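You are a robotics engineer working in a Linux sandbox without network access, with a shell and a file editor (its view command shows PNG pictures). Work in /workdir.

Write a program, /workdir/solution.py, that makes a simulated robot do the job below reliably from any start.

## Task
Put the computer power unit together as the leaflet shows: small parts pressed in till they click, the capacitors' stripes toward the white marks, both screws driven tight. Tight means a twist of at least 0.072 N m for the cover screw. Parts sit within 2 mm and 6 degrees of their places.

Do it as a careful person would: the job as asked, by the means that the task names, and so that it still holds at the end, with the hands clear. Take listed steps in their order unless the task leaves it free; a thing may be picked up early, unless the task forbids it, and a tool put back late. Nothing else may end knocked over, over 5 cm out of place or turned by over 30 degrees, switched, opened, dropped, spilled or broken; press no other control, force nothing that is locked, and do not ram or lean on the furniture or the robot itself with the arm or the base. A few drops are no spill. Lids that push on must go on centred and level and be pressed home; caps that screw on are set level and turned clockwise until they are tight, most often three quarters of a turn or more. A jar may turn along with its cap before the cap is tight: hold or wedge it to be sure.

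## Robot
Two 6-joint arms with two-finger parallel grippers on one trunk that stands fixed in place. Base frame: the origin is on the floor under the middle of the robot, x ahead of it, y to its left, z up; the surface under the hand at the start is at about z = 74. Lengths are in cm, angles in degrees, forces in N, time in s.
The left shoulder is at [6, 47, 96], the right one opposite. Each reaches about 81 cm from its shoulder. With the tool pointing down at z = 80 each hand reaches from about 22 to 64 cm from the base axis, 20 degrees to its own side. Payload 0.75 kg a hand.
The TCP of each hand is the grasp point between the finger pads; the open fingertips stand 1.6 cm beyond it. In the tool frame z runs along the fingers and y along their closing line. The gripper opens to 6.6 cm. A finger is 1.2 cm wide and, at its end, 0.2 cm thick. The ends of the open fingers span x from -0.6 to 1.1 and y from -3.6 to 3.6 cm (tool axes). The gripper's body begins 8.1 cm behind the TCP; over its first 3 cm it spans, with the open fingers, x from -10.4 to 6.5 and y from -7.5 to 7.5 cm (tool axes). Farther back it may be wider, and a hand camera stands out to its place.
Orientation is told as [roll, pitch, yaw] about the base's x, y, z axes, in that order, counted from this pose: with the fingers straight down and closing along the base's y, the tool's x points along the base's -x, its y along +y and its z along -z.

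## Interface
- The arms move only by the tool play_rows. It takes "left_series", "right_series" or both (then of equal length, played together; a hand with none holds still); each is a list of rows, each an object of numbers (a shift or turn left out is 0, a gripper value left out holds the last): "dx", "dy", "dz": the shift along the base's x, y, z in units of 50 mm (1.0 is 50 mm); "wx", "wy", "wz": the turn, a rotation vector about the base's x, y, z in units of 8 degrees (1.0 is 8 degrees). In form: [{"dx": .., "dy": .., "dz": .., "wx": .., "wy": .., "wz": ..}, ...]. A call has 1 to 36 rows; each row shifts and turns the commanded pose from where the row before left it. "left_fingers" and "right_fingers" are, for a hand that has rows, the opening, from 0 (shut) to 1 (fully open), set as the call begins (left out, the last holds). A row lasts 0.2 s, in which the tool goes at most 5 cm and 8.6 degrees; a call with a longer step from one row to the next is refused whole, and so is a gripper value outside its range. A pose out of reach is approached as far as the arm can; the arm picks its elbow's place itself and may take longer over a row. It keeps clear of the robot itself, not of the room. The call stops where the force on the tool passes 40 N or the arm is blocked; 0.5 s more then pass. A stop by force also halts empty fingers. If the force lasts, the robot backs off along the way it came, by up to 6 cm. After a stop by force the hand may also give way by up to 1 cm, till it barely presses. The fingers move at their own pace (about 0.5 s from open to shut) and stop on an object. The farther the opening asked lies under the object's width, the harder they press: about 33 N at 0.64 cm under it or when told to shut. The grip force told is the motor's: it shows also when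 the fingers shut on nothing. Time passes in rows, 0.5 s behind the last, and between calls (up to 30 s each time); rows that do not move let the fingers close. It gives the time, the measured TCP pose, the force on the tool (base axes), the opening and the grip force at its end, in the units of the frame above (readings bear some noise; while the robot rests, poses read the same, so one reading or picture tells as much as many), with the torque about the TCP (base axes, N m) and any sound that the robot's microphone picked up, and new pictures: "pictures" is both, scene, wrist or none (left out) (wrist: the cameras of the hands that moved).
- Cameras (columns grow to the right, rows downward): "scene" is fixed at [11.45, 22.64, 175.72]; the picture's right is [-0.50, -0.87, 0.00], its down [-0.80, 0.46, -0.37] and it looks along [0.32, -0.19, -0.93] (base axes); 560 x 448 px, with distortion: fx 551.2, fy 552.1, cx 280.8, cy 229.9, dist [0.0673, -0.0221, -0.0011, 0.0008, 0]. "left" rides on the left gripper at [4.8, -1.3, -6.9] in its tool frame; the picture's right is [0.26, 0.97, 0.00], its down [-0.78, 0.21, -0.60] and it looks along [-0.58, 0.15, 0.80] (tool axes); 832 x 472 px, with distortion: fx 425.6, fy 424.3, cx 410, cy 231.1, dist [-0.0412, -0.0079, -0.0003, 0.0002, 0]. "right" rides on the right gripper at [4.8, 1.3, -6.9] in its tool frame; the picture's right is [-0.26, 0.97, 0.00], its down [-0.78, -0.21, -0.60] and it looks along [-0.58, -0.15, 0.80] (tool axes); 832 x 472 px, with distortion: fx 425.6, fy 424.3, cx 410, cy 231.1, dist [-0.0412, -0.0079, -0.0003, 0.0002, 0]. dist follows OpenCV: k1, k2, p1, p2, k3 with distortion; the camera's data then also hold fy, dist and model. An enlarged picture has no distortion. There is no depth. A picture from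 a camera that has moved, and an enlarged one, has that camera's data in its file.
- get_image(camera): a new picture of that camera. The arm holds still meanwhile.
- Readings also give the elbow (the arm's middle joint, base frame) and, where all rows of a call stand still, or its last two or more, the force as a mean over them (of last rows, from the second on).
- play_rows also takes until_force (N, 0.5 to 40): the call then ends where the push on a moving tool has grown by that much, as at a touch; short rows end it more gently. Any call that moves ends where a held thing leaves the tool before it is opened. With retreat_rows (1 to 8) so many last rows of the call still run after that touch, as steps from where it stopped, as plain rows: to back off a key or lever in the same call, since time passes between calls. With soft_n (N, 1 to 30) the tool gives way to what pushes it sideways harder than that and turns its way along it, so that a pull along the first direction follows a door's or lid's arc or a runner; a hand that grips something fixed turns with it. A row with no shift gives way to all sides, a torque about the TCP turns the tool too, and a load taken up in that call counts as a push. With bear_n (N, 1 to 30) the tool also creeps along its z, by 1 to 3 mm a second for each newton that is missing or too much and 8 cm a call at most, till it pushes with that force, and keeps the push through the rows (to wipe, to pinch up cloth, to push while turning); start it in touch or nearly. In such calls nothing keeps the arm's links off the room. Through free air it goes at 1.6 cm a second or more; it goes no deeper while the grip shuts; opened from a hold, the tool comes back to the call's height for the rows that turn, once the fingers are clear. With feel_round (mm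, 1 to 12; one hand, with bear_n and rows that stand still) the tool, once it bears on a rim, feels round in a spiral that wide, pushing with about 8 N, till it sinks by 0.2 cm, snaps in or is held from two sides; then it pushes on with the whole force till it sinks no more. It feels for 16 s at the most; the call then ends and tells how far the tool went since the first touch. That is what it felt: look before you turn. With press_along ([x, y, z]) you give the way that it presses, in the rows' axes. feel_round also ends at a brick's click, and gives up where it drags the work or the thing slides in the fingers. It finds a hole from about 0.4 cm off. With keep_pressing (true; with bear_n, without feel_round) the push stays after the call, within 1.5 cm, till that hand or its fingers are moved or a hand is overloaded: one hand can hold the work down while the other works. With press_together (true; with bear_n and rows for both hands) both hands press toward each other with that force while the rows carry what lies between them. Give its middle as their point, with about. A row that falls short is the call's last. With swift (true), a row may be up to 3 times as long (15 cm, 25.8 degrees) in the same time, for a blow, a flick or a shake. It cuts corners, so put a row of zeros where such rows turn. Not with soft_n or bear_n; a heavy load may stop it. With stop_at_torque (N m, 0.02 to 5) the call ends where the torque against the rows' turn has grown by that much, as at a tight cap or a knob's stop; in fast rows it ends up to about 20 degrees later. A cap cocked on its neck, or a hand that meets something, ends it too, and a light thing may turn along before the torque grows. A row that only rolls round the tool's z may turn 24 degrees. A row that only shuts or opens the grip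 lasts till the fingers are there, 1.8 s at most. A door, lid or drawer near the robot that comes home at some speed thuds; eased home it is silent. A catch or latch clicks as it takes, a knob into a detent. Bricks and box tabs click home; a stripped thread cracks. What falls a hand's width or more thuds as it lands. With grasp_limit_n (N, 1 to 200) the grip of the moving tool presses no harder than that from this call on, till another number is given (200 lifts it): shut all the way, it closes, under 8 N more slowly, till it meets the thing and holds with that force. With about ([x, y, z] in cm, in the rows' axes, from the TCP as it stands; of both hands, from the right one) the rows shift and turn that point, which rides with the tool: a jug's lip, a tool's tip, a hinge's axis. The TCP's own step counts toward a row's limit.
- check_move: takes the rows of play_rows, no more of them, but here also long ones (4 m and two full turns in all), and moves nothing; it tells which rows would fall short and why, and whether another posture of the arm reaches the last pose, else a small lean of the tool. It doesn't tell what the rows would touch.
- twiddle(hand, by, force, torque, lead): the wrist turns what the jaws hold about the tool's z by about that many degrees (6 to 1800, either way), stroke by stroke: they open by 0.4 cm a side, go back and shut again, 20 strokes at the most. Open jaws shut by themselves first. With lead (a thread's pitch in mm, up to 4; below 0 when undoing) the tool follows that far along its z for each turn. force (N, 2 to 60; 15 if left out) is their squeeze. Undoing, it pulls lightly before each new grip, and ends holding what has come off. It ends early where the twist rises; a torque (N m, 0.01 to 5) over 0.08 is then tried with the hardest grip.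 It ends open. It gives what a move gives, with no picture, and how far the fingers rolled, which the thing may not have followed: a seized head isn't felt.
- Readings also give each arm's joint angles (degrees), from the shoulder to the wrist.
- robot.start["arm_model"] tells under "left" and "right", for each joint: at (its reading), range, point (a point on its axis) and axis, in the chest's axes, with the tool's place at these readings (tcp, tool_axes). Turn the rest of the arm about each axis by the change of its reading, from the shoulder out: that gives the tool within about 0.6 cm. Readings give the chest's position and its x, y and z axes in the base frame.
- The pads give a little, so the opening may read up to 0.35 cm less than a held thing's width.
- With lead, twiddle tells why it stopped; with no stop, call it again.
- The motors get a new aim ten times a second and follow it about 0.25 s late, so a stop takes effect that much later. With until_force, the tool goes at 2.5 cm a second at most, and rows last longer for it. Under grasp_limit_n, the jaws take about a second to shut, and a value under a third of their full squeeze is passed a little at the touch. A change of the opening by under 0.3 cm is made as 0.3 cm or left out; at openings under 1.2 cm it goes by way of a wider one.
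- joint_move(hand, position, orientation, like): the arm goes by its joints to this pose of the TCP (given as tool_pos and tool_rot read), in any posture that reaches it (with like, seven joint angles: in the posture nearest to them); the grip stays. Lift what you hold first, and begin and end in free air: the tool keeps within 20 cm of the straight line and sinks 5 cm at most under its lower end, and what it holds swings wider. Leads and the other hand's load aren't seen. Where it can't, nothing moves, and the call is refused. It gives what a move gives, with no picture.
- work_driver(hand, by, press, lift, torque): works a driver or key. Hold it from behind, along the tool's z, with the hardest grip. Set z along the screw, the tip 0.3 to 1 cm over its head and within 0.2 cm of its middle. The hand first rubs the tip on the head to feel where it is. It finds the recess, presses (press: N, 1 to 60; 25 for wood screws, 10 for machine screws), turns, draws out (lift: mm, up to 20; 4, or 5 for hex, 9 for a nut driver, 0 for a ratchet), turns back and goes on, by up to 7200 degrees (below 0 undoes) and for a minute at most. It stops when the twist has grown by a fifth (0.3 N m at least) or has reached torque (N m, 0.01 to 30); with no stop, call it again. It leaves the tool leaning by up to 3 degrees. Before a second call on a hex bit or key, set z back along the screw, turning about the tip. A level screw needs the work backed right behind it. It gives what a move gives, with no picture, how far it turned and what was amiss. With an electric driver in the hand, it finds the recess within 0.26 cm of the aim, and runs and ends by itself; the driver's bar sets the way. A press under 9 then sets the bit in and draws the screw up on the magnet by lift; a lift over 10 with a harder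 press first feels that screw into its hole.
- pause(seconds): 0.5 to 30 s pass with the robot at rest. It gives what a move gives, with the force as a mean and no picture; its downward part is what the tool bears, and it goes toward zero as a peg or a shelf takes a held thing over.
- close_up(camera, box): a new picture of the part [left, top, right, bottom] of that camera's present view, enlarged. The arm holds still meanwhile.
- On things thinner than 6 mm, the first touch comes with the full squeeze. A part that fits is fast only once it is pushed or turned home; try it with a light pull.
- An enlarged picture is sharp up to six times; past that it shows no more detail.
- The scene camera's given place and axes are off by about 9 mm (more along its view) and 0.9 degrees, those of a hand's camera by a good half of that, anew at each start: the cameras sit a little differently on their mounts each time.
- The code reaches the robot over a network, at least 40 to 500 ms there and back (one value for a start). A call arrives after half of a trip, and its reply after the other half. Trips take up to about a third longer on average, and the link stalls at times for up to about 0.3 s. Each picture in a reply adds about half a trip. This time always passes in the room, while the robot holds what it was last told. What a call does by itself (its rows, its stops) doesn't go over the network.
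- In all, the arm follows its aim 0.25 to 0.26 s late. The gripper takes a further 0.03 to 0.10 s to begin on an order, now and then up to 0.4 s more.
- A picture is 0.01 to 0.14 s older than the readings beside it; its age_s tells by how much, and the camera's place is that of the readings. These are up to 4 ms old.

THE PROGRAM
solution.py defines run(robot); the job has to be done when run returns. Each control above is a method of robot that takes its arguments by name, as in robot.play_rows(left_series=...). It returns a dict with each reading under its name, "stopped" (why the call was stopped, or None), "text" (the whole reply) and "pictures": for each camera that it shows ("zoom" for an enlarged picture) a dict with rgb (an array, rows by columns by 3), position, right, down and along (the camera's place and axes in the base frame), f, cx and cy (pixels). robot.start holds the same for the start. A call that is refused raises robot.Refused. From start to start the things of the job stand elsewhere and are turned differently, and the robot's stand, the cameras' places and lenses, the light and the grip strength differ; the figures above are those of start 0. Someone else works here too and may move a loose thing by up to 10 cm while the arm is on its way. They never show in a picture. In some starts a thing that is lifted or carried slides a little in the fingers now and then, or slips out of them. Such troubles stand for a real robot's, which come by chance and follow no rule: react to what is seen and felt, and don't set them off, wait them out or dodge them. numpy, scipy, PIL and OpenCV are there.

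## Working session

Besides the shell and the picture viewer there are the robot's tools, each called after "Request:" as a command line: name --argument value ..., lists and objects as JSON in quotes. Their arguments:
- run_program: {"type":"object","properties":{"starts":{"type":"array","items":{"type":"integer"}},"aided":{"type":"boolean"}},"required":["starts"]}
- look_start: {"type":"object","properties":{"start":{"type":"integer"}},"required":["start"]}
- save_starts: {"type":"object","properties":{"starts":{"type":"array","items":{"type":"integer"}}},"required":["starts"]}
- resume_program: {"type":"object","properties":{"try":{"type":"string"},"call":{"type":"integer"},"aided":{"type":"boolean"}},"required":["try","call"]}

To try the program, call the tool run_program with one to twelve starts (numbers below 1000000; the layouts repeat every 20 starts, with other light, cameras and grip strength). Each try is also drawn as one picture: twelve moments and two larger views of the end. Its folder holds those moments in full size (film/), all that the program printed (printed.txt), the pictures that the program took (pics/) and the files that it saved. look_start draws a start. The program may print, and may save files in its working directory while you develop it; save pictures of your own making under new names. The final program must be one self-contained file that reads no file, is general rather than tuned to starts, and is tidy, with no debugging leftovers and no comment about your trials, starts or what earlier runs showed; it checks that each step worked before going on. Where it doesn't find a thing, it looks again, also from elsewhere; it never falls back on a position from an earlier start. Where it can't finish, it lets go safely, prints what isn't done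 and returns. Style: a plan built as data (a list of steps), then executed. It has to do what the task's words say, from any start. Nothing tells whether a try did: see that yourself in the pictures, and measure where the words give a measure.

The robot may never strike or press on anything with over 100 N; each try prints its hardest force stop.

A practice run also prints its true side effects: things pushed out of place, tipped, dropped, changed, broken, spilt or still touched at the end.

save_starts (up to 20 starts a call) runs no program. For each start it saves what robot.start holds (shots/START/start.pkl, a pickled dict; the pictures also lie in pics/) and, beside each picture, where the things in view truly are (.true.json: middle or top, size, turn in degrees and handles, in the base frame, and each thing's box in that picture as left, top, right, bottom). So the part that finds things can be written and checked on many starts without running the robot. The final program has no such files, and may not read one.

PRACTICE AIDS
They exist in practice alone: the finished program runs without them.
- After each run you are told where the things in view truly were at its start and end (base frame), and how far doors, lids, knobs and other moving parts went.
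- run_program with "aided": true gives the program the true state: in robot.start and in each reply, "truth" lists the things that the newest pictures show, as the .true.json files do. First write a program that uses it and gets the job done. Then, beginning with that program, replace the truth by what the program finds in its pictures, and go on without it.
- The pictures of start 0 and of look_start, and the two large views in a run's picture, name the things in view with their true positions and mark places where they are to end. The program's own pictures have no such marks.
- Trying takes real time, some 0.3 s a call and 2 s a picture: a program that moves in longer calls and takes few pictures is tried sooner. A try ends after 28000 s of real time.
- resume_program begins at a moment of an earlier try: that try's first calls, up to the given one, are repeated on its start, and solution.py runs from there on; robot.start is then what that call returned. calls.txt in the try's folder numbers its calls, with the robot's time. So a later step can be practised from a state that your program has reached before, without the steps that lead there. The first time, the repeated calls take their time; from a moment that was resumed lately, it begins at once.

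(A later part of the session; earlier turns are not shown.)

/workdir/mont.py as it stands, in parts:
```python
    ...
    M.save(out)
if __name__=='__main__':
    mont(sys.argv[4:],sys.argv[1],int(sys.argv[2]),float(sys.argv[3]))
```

View /workdir/v/a.png

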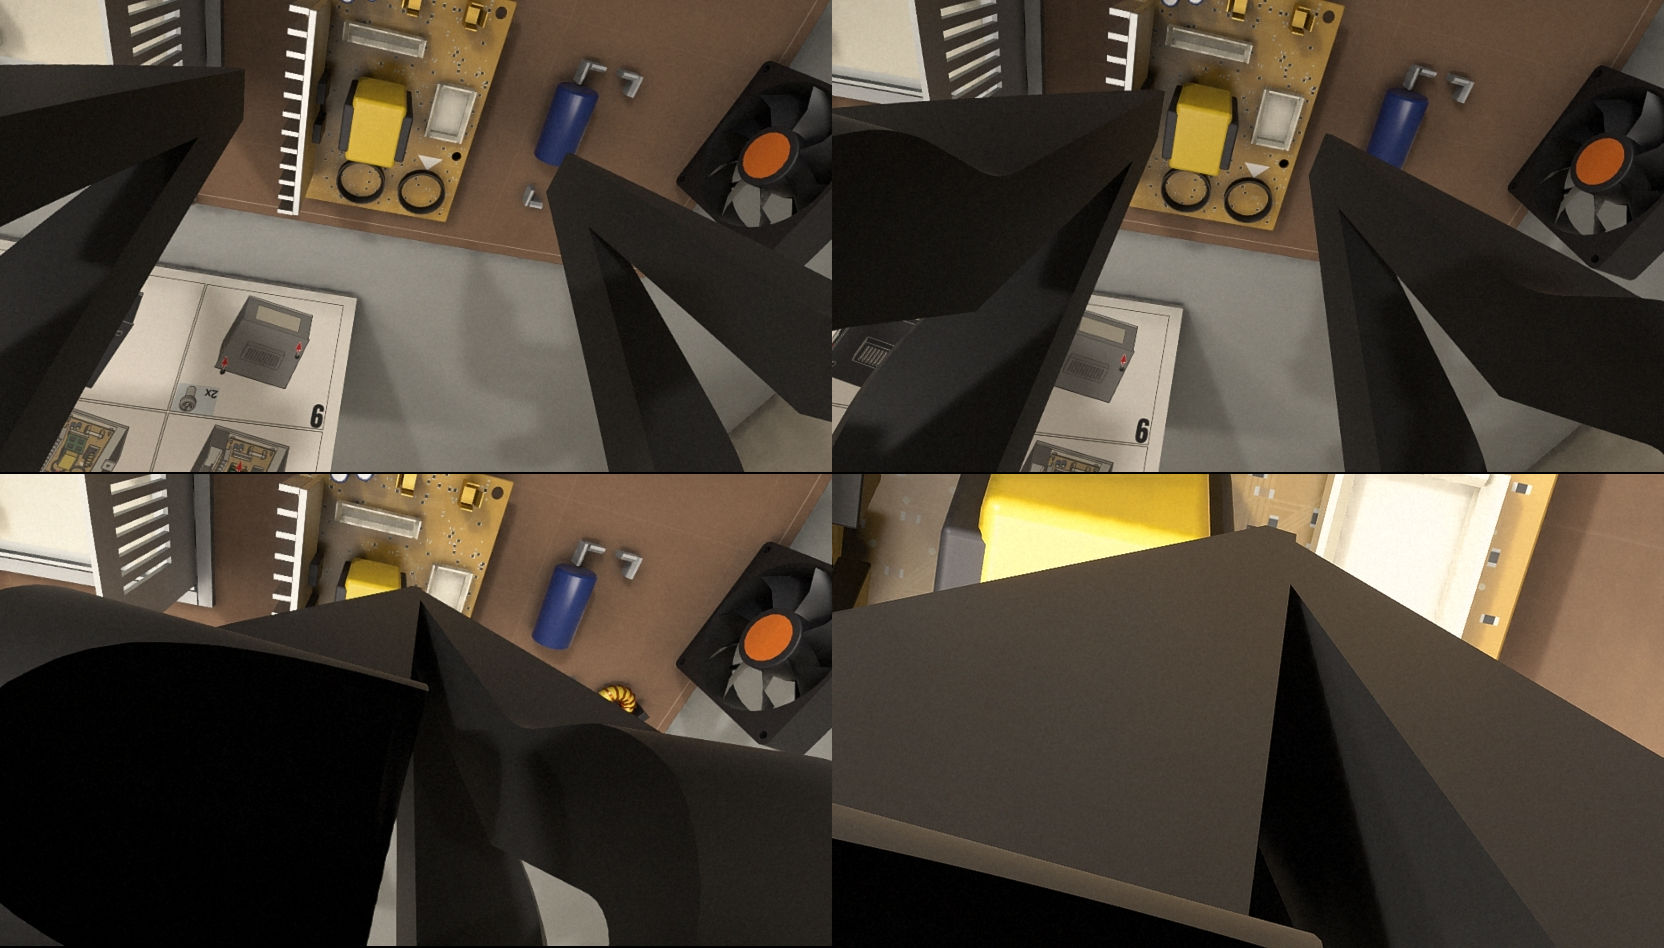

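```bash
cd /workdir
mkdir -p src dev; cat > src/a_geom.py <<'E'
import math

import cv2
import numpy as np
from scipy.spatial.transform import Rotation

# ---------------------------------------------------------------- geometry
# Lengths are in cm and angles in degrees; a pose is a 4 x 4 matrix.

X, Y, Z = np.eye(3)


def turn(vector):
    """Rotation matrix of a rotation vector."""
    return cv2.Rodrigues(np.radians(np.asarray(vector, float)))[0]


def turn_vector(matrix):
    return Rotation.from_matrix(matrix[:3, :3]).as_rotvec(degrees=True)


def pose(position=(0, 0, 0), rotation=None):
    result = np.eye(4)
    result[:3, 3] = position
    if rotation is not None:
        result[:3, :3] = rotation
    return result


def inverse(p):
    return pose(-p[:3, :3].T @ p[:3, 3], p[:3, :3].T)


def carry(p, points):
    return np.asarray(points, float) @ p[:3, :3].T + p[:3, 3]


def shifted(p, shift):
    return pose(p[:3, 3] + shift, p[:3, :3])


def nudged(p, step):
    """The pose shifted by step[:3] and turned about its own origin by step[3:]."""
    return pose(p[:3, 3] + step[:3], turn(step[3:]) @ p[:3, :3])


def gap(a, b):
    """The step that takes pose a to pose b."""
    return np.r_[b[:3, 3] - a[:3, 3], turn_vector(b[:3, :3] @ a[:3, :3].T)]


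def norm(vector):
    return float(np.linalg.norm(vector))


def unit(vector):
    return np.asarray(vector, float) / max(norm(vector), 1e-12)


def wrapped(angle):
    return (angle + 180.0) % 360.0 - 180.0


def heading(vector):
    return math.degrees(math.atan2(vector[1], vector[0]))


DOWN = turn(180 * Y)


def tool_rotation(yaw, lean=0.0, roll=0.0):
    """Fingers down, turned by yaw; a lean over 0 lowers the camera's side."""
    return turn(yaw * Z) @ turn(-lean * Y) @ turn(roll * X) @ DOWN


# ---------------------------------------------------------------- kinematics

UPPER_ARM, UPPER_ARM_BEND, FOREARM, HAND = 30.585, 11.227, 30.0, 19.97
JOINT_LOW = np.array([-175.0, -104.0, 2.0, -175.0, -105.0, -175.0])
JOINT_HIGH = np.array([175.0, 70.0, 178.0, 175.0, 126.0, 175.0])


class Kinematics:
    """Joint angles to tool pose and back, for one arm."""

    def __init__(self, shoulder, sense):
        self.shoulder = np.asarray(shoulder, float)
        self.sense = sense

    def chain(self, q):
        """The tool pose, and the point and axis of each joint."""
        s = self.sense
        base = turn(s * q[0] * Z)
        elbow = self.shoulder + UPPER_ARM * base @ turn((q[1] + UPPER_ARM_BEND) * Y)[:, 2]
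        fore = base @ turn((q[1] + q[2]) * Y) @ turn(s * q[3] * Z)
        wrist = elbow + FOREARM * fore[:, 2]
        tool = fore @ turn(q[4] * Y) @ turn(s * q[5] * Z)
        points = np.array([self.shoulder, self.shoulder, elbow, wrist, wrist, wrist])
        axes = np.array([s * Z, base[:, 1], base[:, 1], s * fore[:, 2], fore[:, 1], s * tool[:, 2]])
        return pose(wrist + HAND * tool[:, 2], tool), points, axes

    def forward(self, q):
        return self.chain(q)[0]

    def jacobian(self, q):
        tool, points, axes = self.chain(q)
        return np.vstack([np.radians(np.cross(axes, tool[:3, 3] - points)).T, axes.T])

    def backward(self, tool):
        """Joint angles with the elbow up, or None where the pose is out of reach."""
        s = self.sense
        wrist = tool[:3, 3] - HAND * tool[:3, 2] - self.shoulder
        reach = norm(wrist)
        if not 8.0 < reach < UPPER_ARM + FOREARM:
            return None
        swing = heading(wrist)
        slope = math.degrees(math.acos(wrist[2] / reach))
        upper = slope - math.degrees(math.acos((UPPER_ARM**2 + reach**2 - FOREARM**2) / (2 * UPPER_ARM * reach)))
        lower = slope + math.degrees(math.acos((FOREARM**2 + reach**2 - UPPER_ARM**2) / (2 * FOREARM * reach)))
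        rest = (turn(swing * Z) @ turn(lower * Y)).T @ tool[:3, :3]
        bend = math.degrees(math.acos(min(1.0, max(-1.0, rest[2, 2]))))
        twist = heading(rest[:2, 2])
        roll = heading((-rest[2, 0], rest[2, 1]))
        upper -= UPPER_ARM_BEND
        return np.array([s * swing, upper, lower - upper, s * twist, bend, s * roll])
E
cat > dev/collect1.py <<'E'
import pickle
CAM={'left':np.array([4.8,-1.3,-6.9]),'right':np.array([4.8,1.3,-6.9])}
def readpose(r,h):
    return pose(r[h+'_tool_pos'],Rotation.from_euler('xyz',r[h+'_tool_rot'],degrees=True).as_matrix()@DOWN)
class Dev:
    def __init__(s,robot):
        s.robot=robot; s.r=robot.start; s.cmd={h:readpose(s.r,h) for h in CAM}; s.log=[]
        s.kin={'left':Kinematics((6,47,96),-1),'right':Kinematics((6,-47,96),1)}
    def play(s,h,poses,**k):
        rows=[]
        for p in poses:
            g=gap(s.cmd[h],p); s.cmd[h]=p
            rows.append(dict(zip(('dx','dy','dz','wx','wy','wz'),map(float,np.r_[g[:3]/5,g[3:]/8]))))
        while rows:
            s.r=s.robot.play_rows(**{h+'_series':rows[:36]},**k); rows=rows[36:]
            if s.r['stopped']: print('STOP',s.r['stopped'])
        return s.r
    def goto(s,h,T,**k):
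        kin=s.kin[h]; a=kin.backward(s.cmd[h]); b=kin.backward(T)
        if b is None or (b<JOINT_LOW).any() or (b>JOINT_HIGH).any(): print('unreachable',h,T[:3,3],b); return False
        for n in range(1,200):
            ps=[kin.forward(a+(b-a)*i/n) for i in range(n+1)]
            gs=[gap(p,q) for p,q in zip(ps,ps[1:])]
            if max(max(norm(g[:3])/3,norm(g[3:])/8) for g in gs)<1: break
        s.play(h,ps[1:]+[T],**k); return True
    def shot(s,h,tag,box=None):
        r=s.robot.get_image(camera=h) if box is None else s.robot.close_up(camera=h,box=[int(v) for v in box])
        p=list(r['pictures'].values())[0]
        s.log.append(dict(tag=tag,cam=h,box=box,pic=p,read={k:v for k,v in s.r.items() if k not in('pictures','text','truth','arm_model')},cmd={k:v.copy() for k,v in s.cmd.items()},truth=r.get('truth')))
        return p
    def viewpose(s,h,target,yaw,lean,dist,roll=0):
        R=tool_rotation(yaw,lean,roll); ray=unit(np.array([0.8,0,1.6])-CAM[h])
        return pose(np.array(target)-R@(CAM[h]+ray*dist),R)
    def save(s):
        pickle.dump(s.log,open('log.pkl','wb'))
def run(robot):
    d=Dev(robot); W=np.array([32.5,10.5,75.2])
    d.goto('right',pose((30,-30,110),tool_rotation(0)))
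    views=[('pcb',(6,17.1,2.5),[(0,-20,20),(0,10,20),(0,30,22),(-90,-20,20),(-90,25,22),(-170,10,22),(90,10,22),(-45,10,22),(45,10,22)]),
      ('case',(1,0,2),[(0,-20,24),(0,25,26),(-90,-15,26),(-90,20,26),(-45,0,26),(-170,5,26),(60,10,26)]),
      ('rings',(-6,18,0.5),[(0,-20,20),(-90,10,20),(-170,10,20)]),
      ('pocket',(-6,26,0.5),[(0,-20,20),(-90,10,22),(-170,10,22)]),
      ('fuse',(-11.5,17,1),[(-20,-20,18),(-90,20,20),(-170,20,20)]),
      ('card',(-11.5,26.5,2.5),[(-30,-10,18),(-120,20,20),(-190,25,20),(30,10,20)]),
      ('choke',(10.6,32.9,0.6),[(0,-20,20),(-90,0,24),(90,10,22),(-190,10,22)]),
      ('cap',(4.9,26.5,1),[(0,-20,20),(-170,20,22)]),
      ('fan',(3.3,37.1,4),[(0,-20,22),(90,20,22),(-90,20,22)]),
      ]
    for tag,t,vs in views:
        for yaw,lean,dist in vs:
            if d.goto('left',d.viewpose('left',W+t,yaw,lean,dist)):
                d.shot('left',tag); d.shot('left',tag,[230,10,600,220])
    d.goto('left',pose((30,35,110),tool_rotation(0)))
    views=[('cover',(6.1,-26.7,9),[(0,-20,24),(0,20,28),(90,10,26),(170,10,26)]),
      ('holders',(-9,-16,0.5),[(0,-20,22),(30,20,24)]),
      ('driver',(-8.7,-31.4,14),[(0,10,24),(90,10,24)]),
      ('case',(1,0,2),[(60,20,28),(100,25,28)])]
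    for tag,t,vs in views:
        for yaw,lean,dist in vs:
            T=d.viewpose('right',W+t,yaw,lean,dist)
            if T[2,3]<99 and tag in('cover','driver'): T=d.viewpose('right',W+t,yaw,lean,dist+(99-T[2,3])*1.15)
            if tag=='holders':
                d.goto('right',shifted(T,10*Z))
            if d.goto('right',T):
                d.shot('right',tag); d.shot('right',tag,[230,10,600,220])
            if tag=='holders':
                d.goto('right',shifted(T,12*Z))
    d.save()
E
cat > build.py <<'E'
import sys,glob
# build.py [extra files]: src/*.py (or those named after --only) + extras -> solution.py
args=sys.argv[1:]
parts=sorted(glob.glob('src/*.py'))
if args and args[0].startswith('--upto='):
    u=args.pop(0)[7:]; parts=[p for p in parts if p[4]<=u]
open('solution.py','w').write('\n\n'.join(open(p).read().rstrip('\n')+'\n' for p in parts+args))
E
python3 build.py dev/collect1.py; python3 - <<'E'
exec(open('/workdir/solution.py').read())
import pickle
for s in range(0,20,3):
    st=pickle.load(open(f'/workdir/shots/{s}/start.pkl','rb'))
    for h,k in (('left',Kinematics((6,47,96),-1)),('right',Kinematics((6,-47,96),1))):
        q=np.delete(st['arm_model'][h]['at'],2); T=readpose(st,h)
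        print(s,h,np.round(gap(k.forward(q),T),2),np.round(k.backward(T)-q,2),st['arm_model'][h]['point'][1],st['chest position'], st['pictures'][h]['f'],st['pictures'][h]['rgb'].shape,st['pictures']['scene']['f'])
E
```

```text
0 left [ 0.02 -0.01 -0.   -0.   -0.    0.03] [-0.01  0.03 -0.03 -0.   -0.    0.02] [6.0, 47.0, 0.0] [-0.01, 0.02, 96.01] 425.6 (472, 832, 3) 551.2
0 right [ 0.02 -0.01  0.   -0.03 -0.04 -0.01] [ 0.    0.01 -0.02 -0.05  0.01  0.02] [6.0, -47.0, 0.0] [-0.01, 0.02, 96.01] 425.6 (472, 832, 3) 551.2
3 left [ 0.03 -0.01 -0.01  0.01 -0.01  0.04] [-0.02  0.06 -0.07 -0.02  0.01  0.01] [6.0, 47.0, 0.0] [0.01, -0.0, 96.01] 425.6 (472, 832, 3) 601.1
3 right [ 0.03 -0.    0.01  0.04 -0.09 -0.  ] [-0.01 -0.03  0.03 -0.03 -0.09 -0.  ] [6.0, -47.0, 0.0] [0.01, -0.0, 96.01] 425.6 (472, 832, 3) 601.1
6 left [ 0.03  0.01 -0.01  0.   -0.03  0.  ] [-0.02  0.01 -0.01 -0.02 -0.03 -0.02] [6.0, 47.0, 0.0] [-0.01, -0.01, 96.0] 425.6 (472, 832, 3) 571.4
6 right [ 0.01 -0.   -0.02 -0.03 -0.02  0.01] [ 0.01  0.02  0.01 -0.03 -0.02  0.  ] [6.0, -47.0, 0.0] [-0.01, -0.01, 96.0] 425.6 (472, 832, 3) 571.4
9 left [ 0.02  0.01 -0.01 -0.03 -0.08  0.08] [-0.01 -0.04  0.09 -0.03 -0.13  0.08] [6.0, 47.0, 0.0] [0.0, -0.0, 96.0] 425.6 (472, 832, 3) 601.1
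9 right [ 0.01  0.    0.    0.   -0.06 -0.01] [ 0.02 -0.02  0.02 -0.05 -0.04  0.04] [6.0, -47.0, 0.0] [0.0, -0.0, 96.0] 425.6 (472, 832, 3) 601.1
12 left [ 0.02 -0.01 -0.02 -0.03 -0.01  0.03] [-0.02  0.03 -0.    0.02 -0.06  0.01] [6.0, 47.0, 0.0] [0.02, 0.01, 95.99] 425.6 (472, 832, 3) 513.8
12 right [ 0.01 -0.   -0.01 -0.03  0.   -0.04] [ 0.    0.03 -0.03 -0.02  0.03  0.04] [6.0, -47.0, 0.0] [0.02, 0.01, 95.99] 425.6 (472, 832, 3) 513.8
15 left [ 0.01  0.02 -0.02 -0.05 -0.02  0.04] [-0.05 -0.05  0.11  0.02 -0.1   0.  ] [6.0, 47.0, 0.0] [0.0, -0.02, 96.01] 425.6 (472, 832, 3) 523.9
15 right [ 0.01  0.    0.01  0.03 -0.04 -0.04] [-0.   -0.02  0.01 -0.02 -0.04  0.04] [6.0, -47.0, 0.0] [0.0, -0.02, 96.01] 425.6 (472, 832, 3) 523.9
18 left [ 0.01 -0.04 -0.01  0.02 -0.    0.07] [ 0.04  0.08 -0.09 -0.02  0.02  0.11] [6.0, 47.0, 0.0] [-0.0, -0.0, 95.99] 425.6 (472, 832, 3) 552.8
18 right [ 0.03  0.   -0.01  0.   -0.07 -0.02] [-0.    0.    0.02 -0.05 -0.08  0.03] [6.0, -47.0, 0.0] [-0.0, -0.0, 95.99] 425.6 (472, 832, 3) 552.8
```

Request:
run_program --starts '[1]' --aided true

```text
start 1: the program ran to its end; ended at 196 s after 150 calls; force stops 0; side effects: none; picture: runs/006_start1/film.png
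truly, at the start (base frame, cm): supply board middle [38.5, 27.6, 78.6], turned -90.0 degrees; case fan middle [35.8, 47.6, 79.2], turned 83.0 degrees; supply cover middle [38.6, -16.2, 79.8], turned -81.0 degrees; ceramic fuse middle [21.0, 27.5, 76.3], turned -90.0 degrees; copper choke middle [43.1, 43.4, 75.8], turned -118.0 degrees; control card middle [21.0, 37.0, 77.8], turned -90.0 degrees; capacitor middle [31.9, -3.6, 76.3], turned -26.0 degrees; capacitor middle [37.4, 37.0, 76.3], turned 93.0 degrees; cover screw middle [23.8, 26.3, 75.5], turned 138.0 degrees; cover screw middle [47.0, 16.2, 75.5], turned -18.0 degrees; cross screwdriver middle [23.8, -20.9, 85.4], turned -114.0 degrees; steel supply case middle [33.5, 10.4, 79.3], turned -90.0 degrees; brown work board middle [32.5, 10.5, 78.3], turned -90.0 degrees; power unit leaflet middle [63.6, 7.0, 87.3], turned -91.0 degrees
truly, at the end (base frame, cm): supply board middle [38.5, 27.6, 78.6], turned -90.0 degrees; case fan middle [35.8, 47.6, 79.2], turned 83.0 degrees; supply cover middle [38.6, -16.2, 79.8], turned -81.0 degrees; ceramic fuse middle [21.0, 27.5, 76.3], turned -90.0 degrees; copper choke middle [43.1, 43.4, 75.8], turned -118.0 degrees; control card middle [21.0, 37.0, 77.8], turned -90.0 degrees; capacitor middle [31.9, -3.6, 76.3], turned -26.0 degrees; capacitor middle [37.4, 37.0, 76.3], turned 93.0 degrees; cover screw middle [23.8, 26.3, 75.5], turned 138.0 degrees; cover screw middle [47.0, 16.2, 75.5], turned -18.0 degrees; steel supply case middle [33.5, 10.4, 79.3], turned -90.0 degrees; cross screwdriver middle [23.8, -20.9, 85.4], turned -114.0 degrees; brown work board middle [32.5, 10.5, 78.3], turned -90.0 degrees; power unit leaflet middle [63.6, 7.0, 87.3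], turned -91.0 degrees
```

```bash
cd /workdir; ls runs/006*; ls -la runs/006*/*.pkl; df -h . | tail -1
```

```text
calls.txt
film
film.png
log.pkl
pics
printed.txt
solution.py
-rw-r--r-- 1 agent agent 113667280 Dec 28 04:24 runs/006_start1/log.pkl
/dev/vda        252G  1.6G   80G   2% /
```

```bash
cd /workdir; cat > lv.py <<'E'
import sys,pickle,glob,numpy as np,cv2
def load(run): return pickle.load(open(glob.glob(f'runs/{run}*/log.pkl')[0],'rb'))
def sheet(ims,out='v/a.png',cols=2,scale=1.0,labels=None):
    w=int(max(i.shape[1] for i in ims)*scale);h=int(max(i.shape[0] for i in ims)*scale)
    rows=(len(ims)+cols-1)//cols; M=np.zeros((h*rows,w*cols,3),np.uint8)
    for k,i in enumerate(ims):
        i=cv2.resize(np.ascontiguousarray(i),None,fx=scale,fy=scale,interpolation=cv2.INTER_AREA if scale<1 else cv2.INTER_CUBIC)[:h,:w].copy()
        if labels: cv2.putText(i,str(labels[k]),(4,18),0,0.6,(255,0,255),2)
        M[k//cols*h:k//cols*h+i.shape[0],k%cols*w:k%cols*w+i.shape[1]]=i
    cv2.imwrite(out,M[:,:,::-1])
if __name__=='__main__':
    L=load(sys.argv[1]); idx=eval(sys.argv[2]); cols=int(sys.argv[3]); sc=float(sys.argv[4])
    sheet([L[i]['pic']['rgb'] for i in idx],sys.argv[5] if len(sys.argv)>5 else 'v/a.png',cols,sc,[f"{i} {L[i]['tag']}" for i in idx])
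E
python3 lv.py 006 "range(1,17,2)" 2 1; python3 lv.py 006 "range(18,32,2)" 2 1 v/b.png; python3 -c "
from lv import *
L=load('006'); print([(i,l['tag']) for i,l in enumerate(L) if i%2==0]); print(L[0]['truth']); print(L[1]['truth'] is not None, {k:v for k,v in L[1]['pic'].items() if k!='rgb'})" | cut -c1-1500
```

```text
[(0, 'pcb'), (2, 'pcb'), (4, 'pcb'), (6, 'pcb'), (8, 'pcb'), (10, 'pcb'), (12, 'pcb'), (14, 'pcb'), (16, 'pcb'), (18, 'case'), (20, 'case'), (22, 'case'), (24, 'case'), (26, 'case'), (28, 'case'), (30, 'case'), (32, 'rings'), (34, 'rings'), (36, 'rings'), (38, 'pocket'), (40, 'pocket'), (42, 'pocket'), (44, 'fuse'), (46, 'fuse'), (48, 'fuse'), (50, 'card'), (52, 'card'), (54, 'card'), (56, 'card'), (58, 'choke'), (60, 'choke'), (62, 'choke'), (64, 'choke'), (66, 'cap'), (68, 'cap'), (70, 'fan'), (72, 'fan'), (74, 'fan'), (76, 'cover'), (78, 'cover'), (80, 'cover'), (82, 'cover'), (84, 'holders'), (86, 'holders'), (88, 'driver'), (90, 'driver'), (92, 'case'), (94, 'case')]
[{'name': 'supply board', 'centre': [38.5, 27.6, 78.6], 'size': [9.3, 12.4, 4.4], 'yaw': -90.0, 'tilt': 0, 'foot_top_z': [76.4, 80.8]}, {'name': 'case fan', 'centre': [35.8, 47.6, 79.2], 'size': [2.5, 8.0, 8.0], 'yaw': 83.0, 'tilt': 0, 'foot_top_z': [75.2, 83.2]}, {'name': 'supply cover', 'centre': [38.6, -16.2, 79.8], 'size': [15.7, 14.4, 9.2], 'yaw': -81.0, 'tilt': 0, 'foot_top_z': [75.2, 84.4]}, {'name': 'ceramic fuse', 'centre': [21.0, 27.5, 76.3], 'size': [3.2, 0.6, 0.6], 'yaw': -90.0, 'tilt': 0, 'foot_top_z': [76.0, 76.6]}, {'name': 'copper choke', 'centre': [43.1, 43.4, 75.8], 'size': [1.4, 2.7, 3.3], 'yaw': -118.0, 'tilt': 94, 'foot_top_z': [75.0, 76.6]}, {'name': 'control card', 'centre': [21.0, 37.0, 77.8], 'size': [3.6, 0.5, 4.6], 'yaw': -90.0, 'tilt': 0, 'foot_top_z': [75.5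, 80.1]}, {'name': 'capacitor', 'centre': [31.9, -3.6, 76.3], 'size': [2.2, 2.1, 4.0], 'yaw': -26.0, 'tilt': 90, 'foot_top_z': [75.2, 77.3]}, {'name': 'capacitor', 'centre': [37.4, 37.0, 76.3], 'size': [2.2, 2.1, 4.0], 'yaw': 93.0, 'tilt': 90, 'foot_top_z': [75.2, 77.3]}, {'name': 'cover screw', 'centre': [23.8, 26.3, 75.5], 'size': [0.9, 0.9, 1.6], 'yaw': 138.0, 'tilt': 78, 'foot_top_z': [74.8, 76.3]}, {'name': 'cover screw', 'centre': [47.0, 16.2, 75.5], 'size': [0.9, 0.9, 1.6], 'yaw': -18.0, 'tilt': 78, 'foot_top_z': [74.8, 76.3]}, {'name': 'steel supply case', 'centre': [33.5, 10.4, 79.3], 'size': [15.2, 14.4, 8.3], 'yaw': -90.0, 'tilt': 0, 'foot_top_z': [75.2, 83.5]}, {'name': 'brown work b
True {'position': array([36.39, 24.97, 97.42]), 'right': array([-0.2384,  0.9672,  0.0875]), 'down': array([0.9315, 0.2023, 0.3021]), 'along': array([ 0.2745,  0.1536, -0.9492]), 'f': 935.7, 'cx': 404.6, 'cy': 498.1, 'age_s': 0.049}
```

View /workdir/v/a.png

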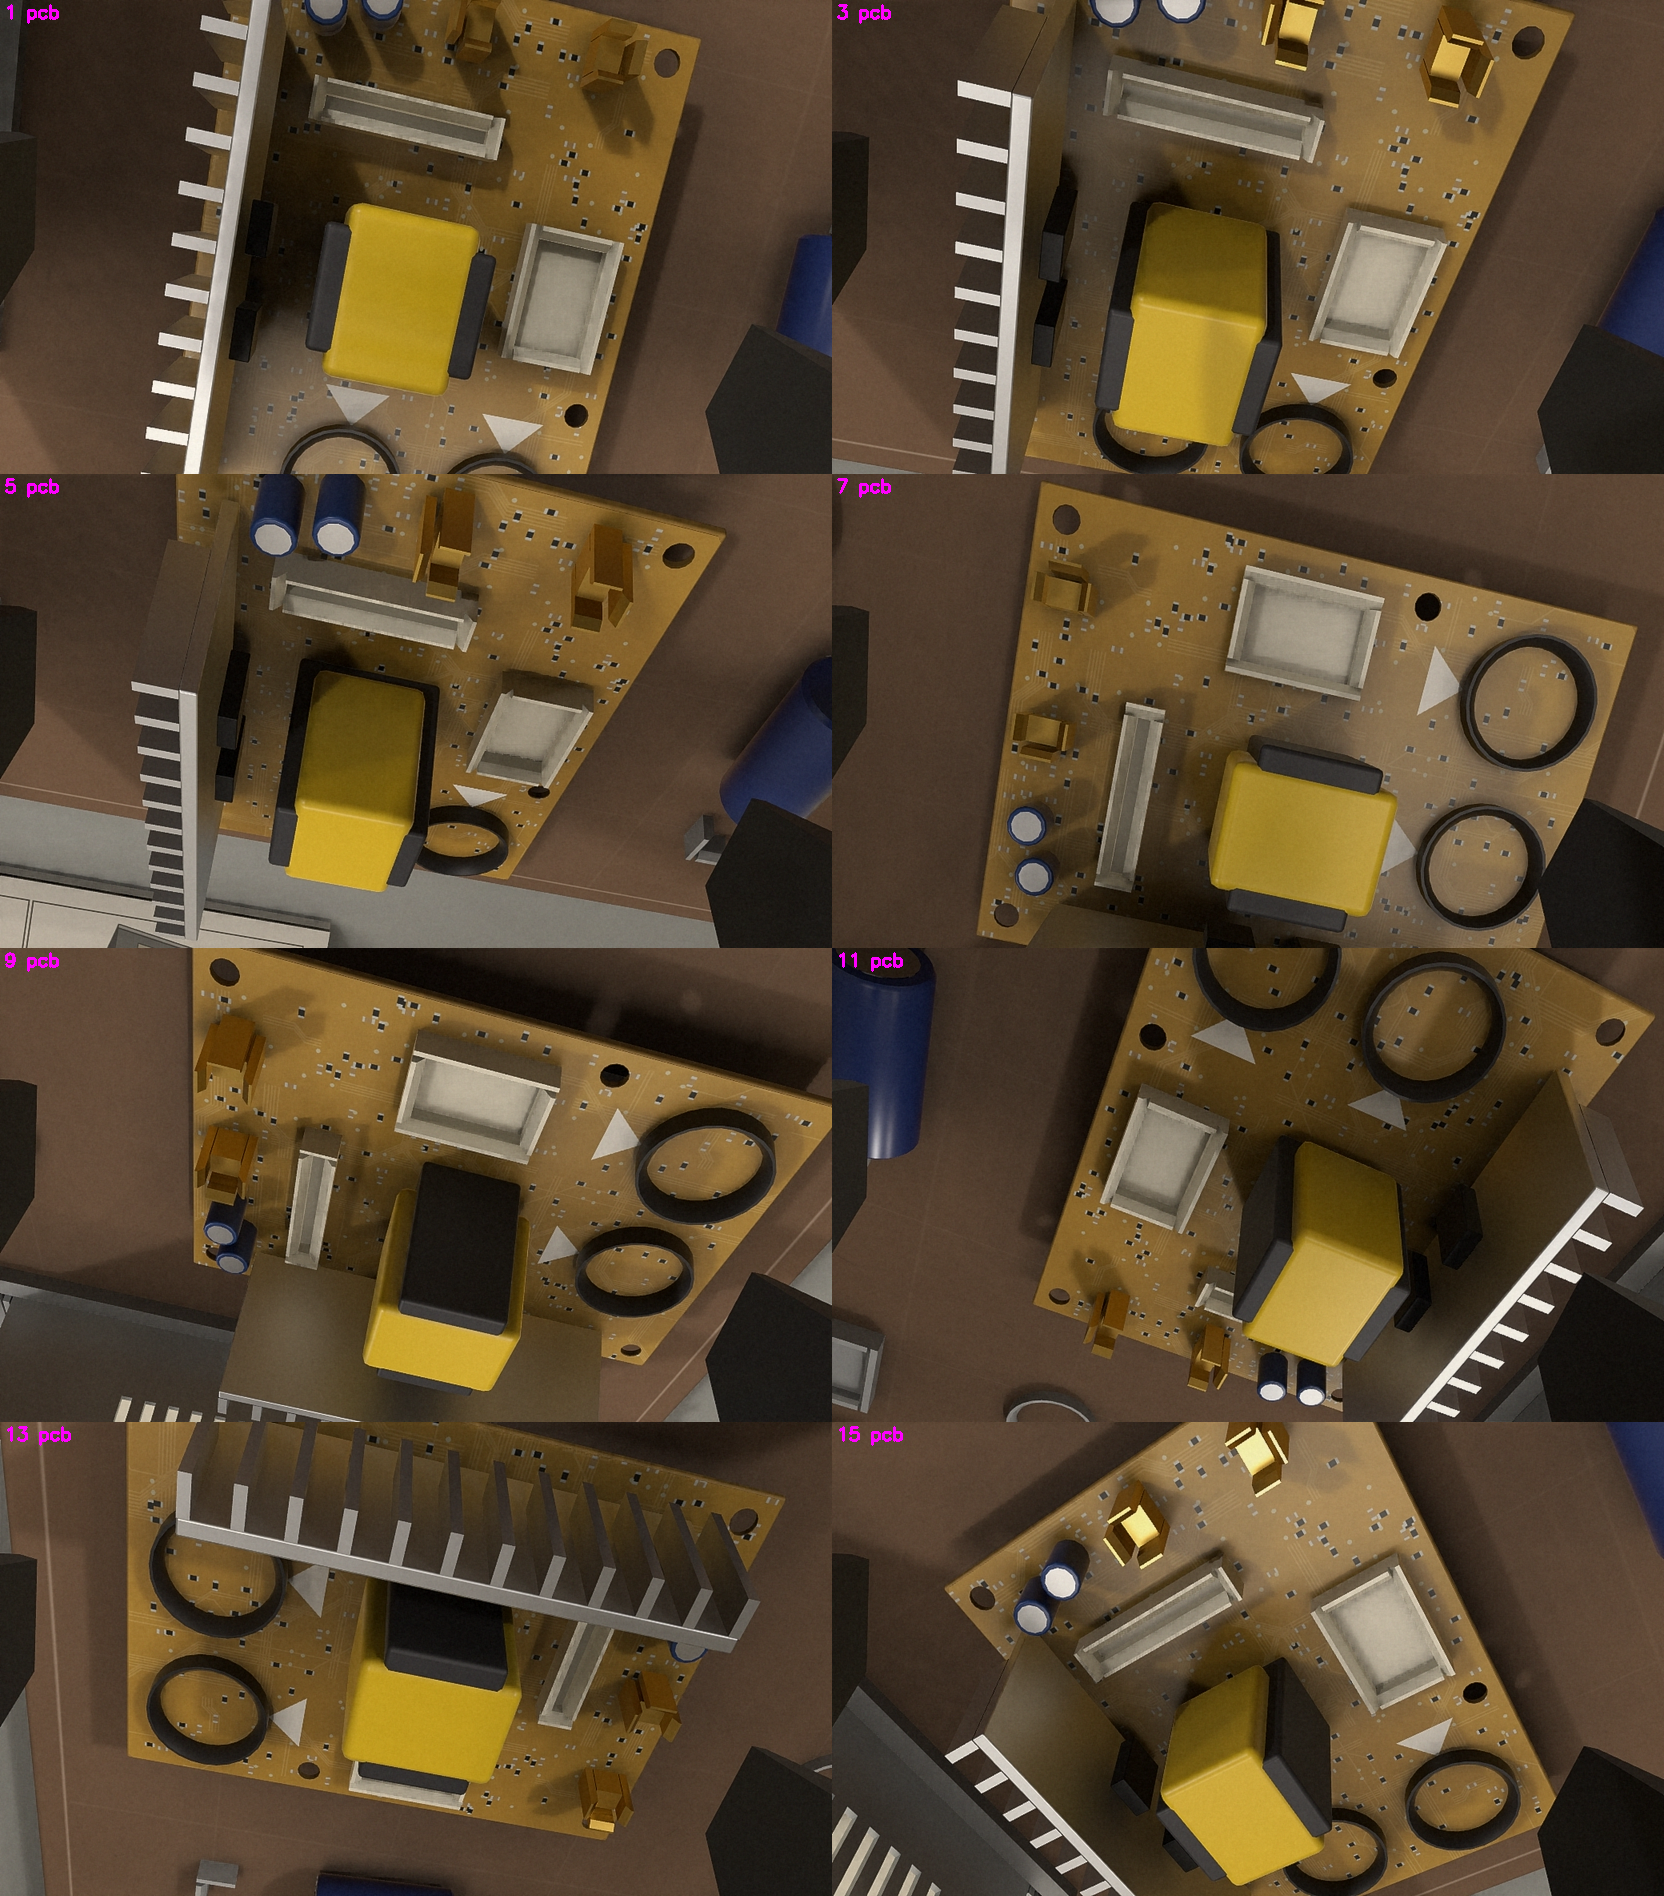

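View /workdir/v/b.png

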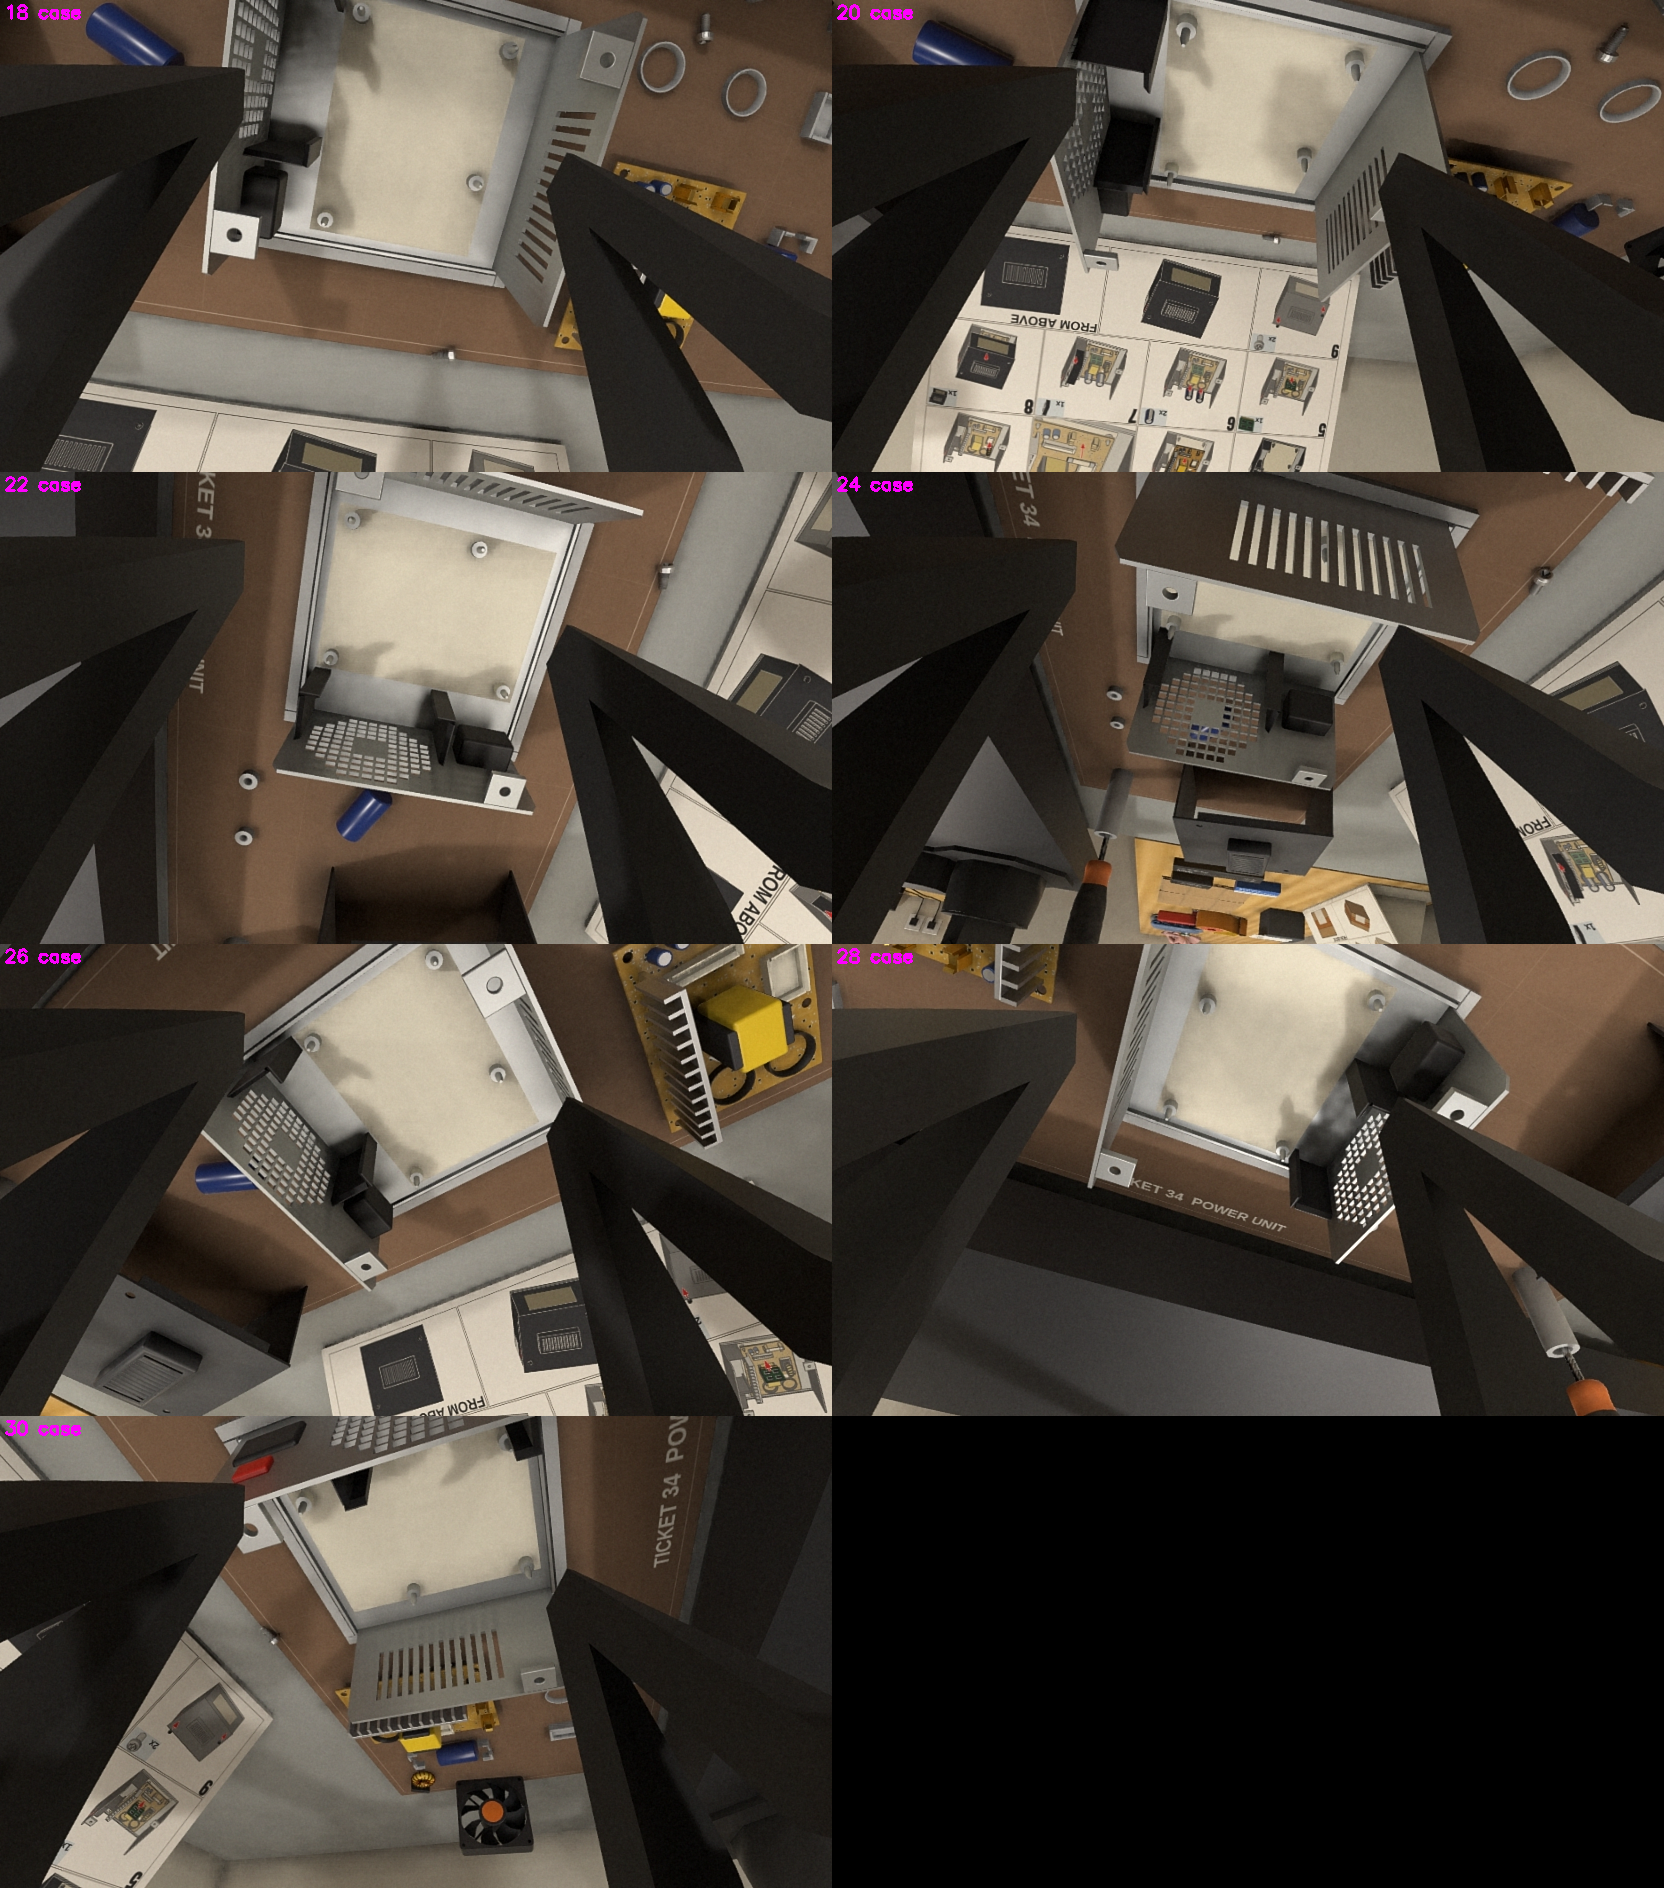

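```bash
cd /workdir; python3 lv.py 006 "[33,35,39,41,45,47,51,53,55,59,61,63,67,69,71,73,75,85]" 3 0.66; python3 lv.py 006 "[76,78,80,82,84,88,89,90,91,92,93,94]" 3 0.66 v/b.png
```

```text
(no output)
```

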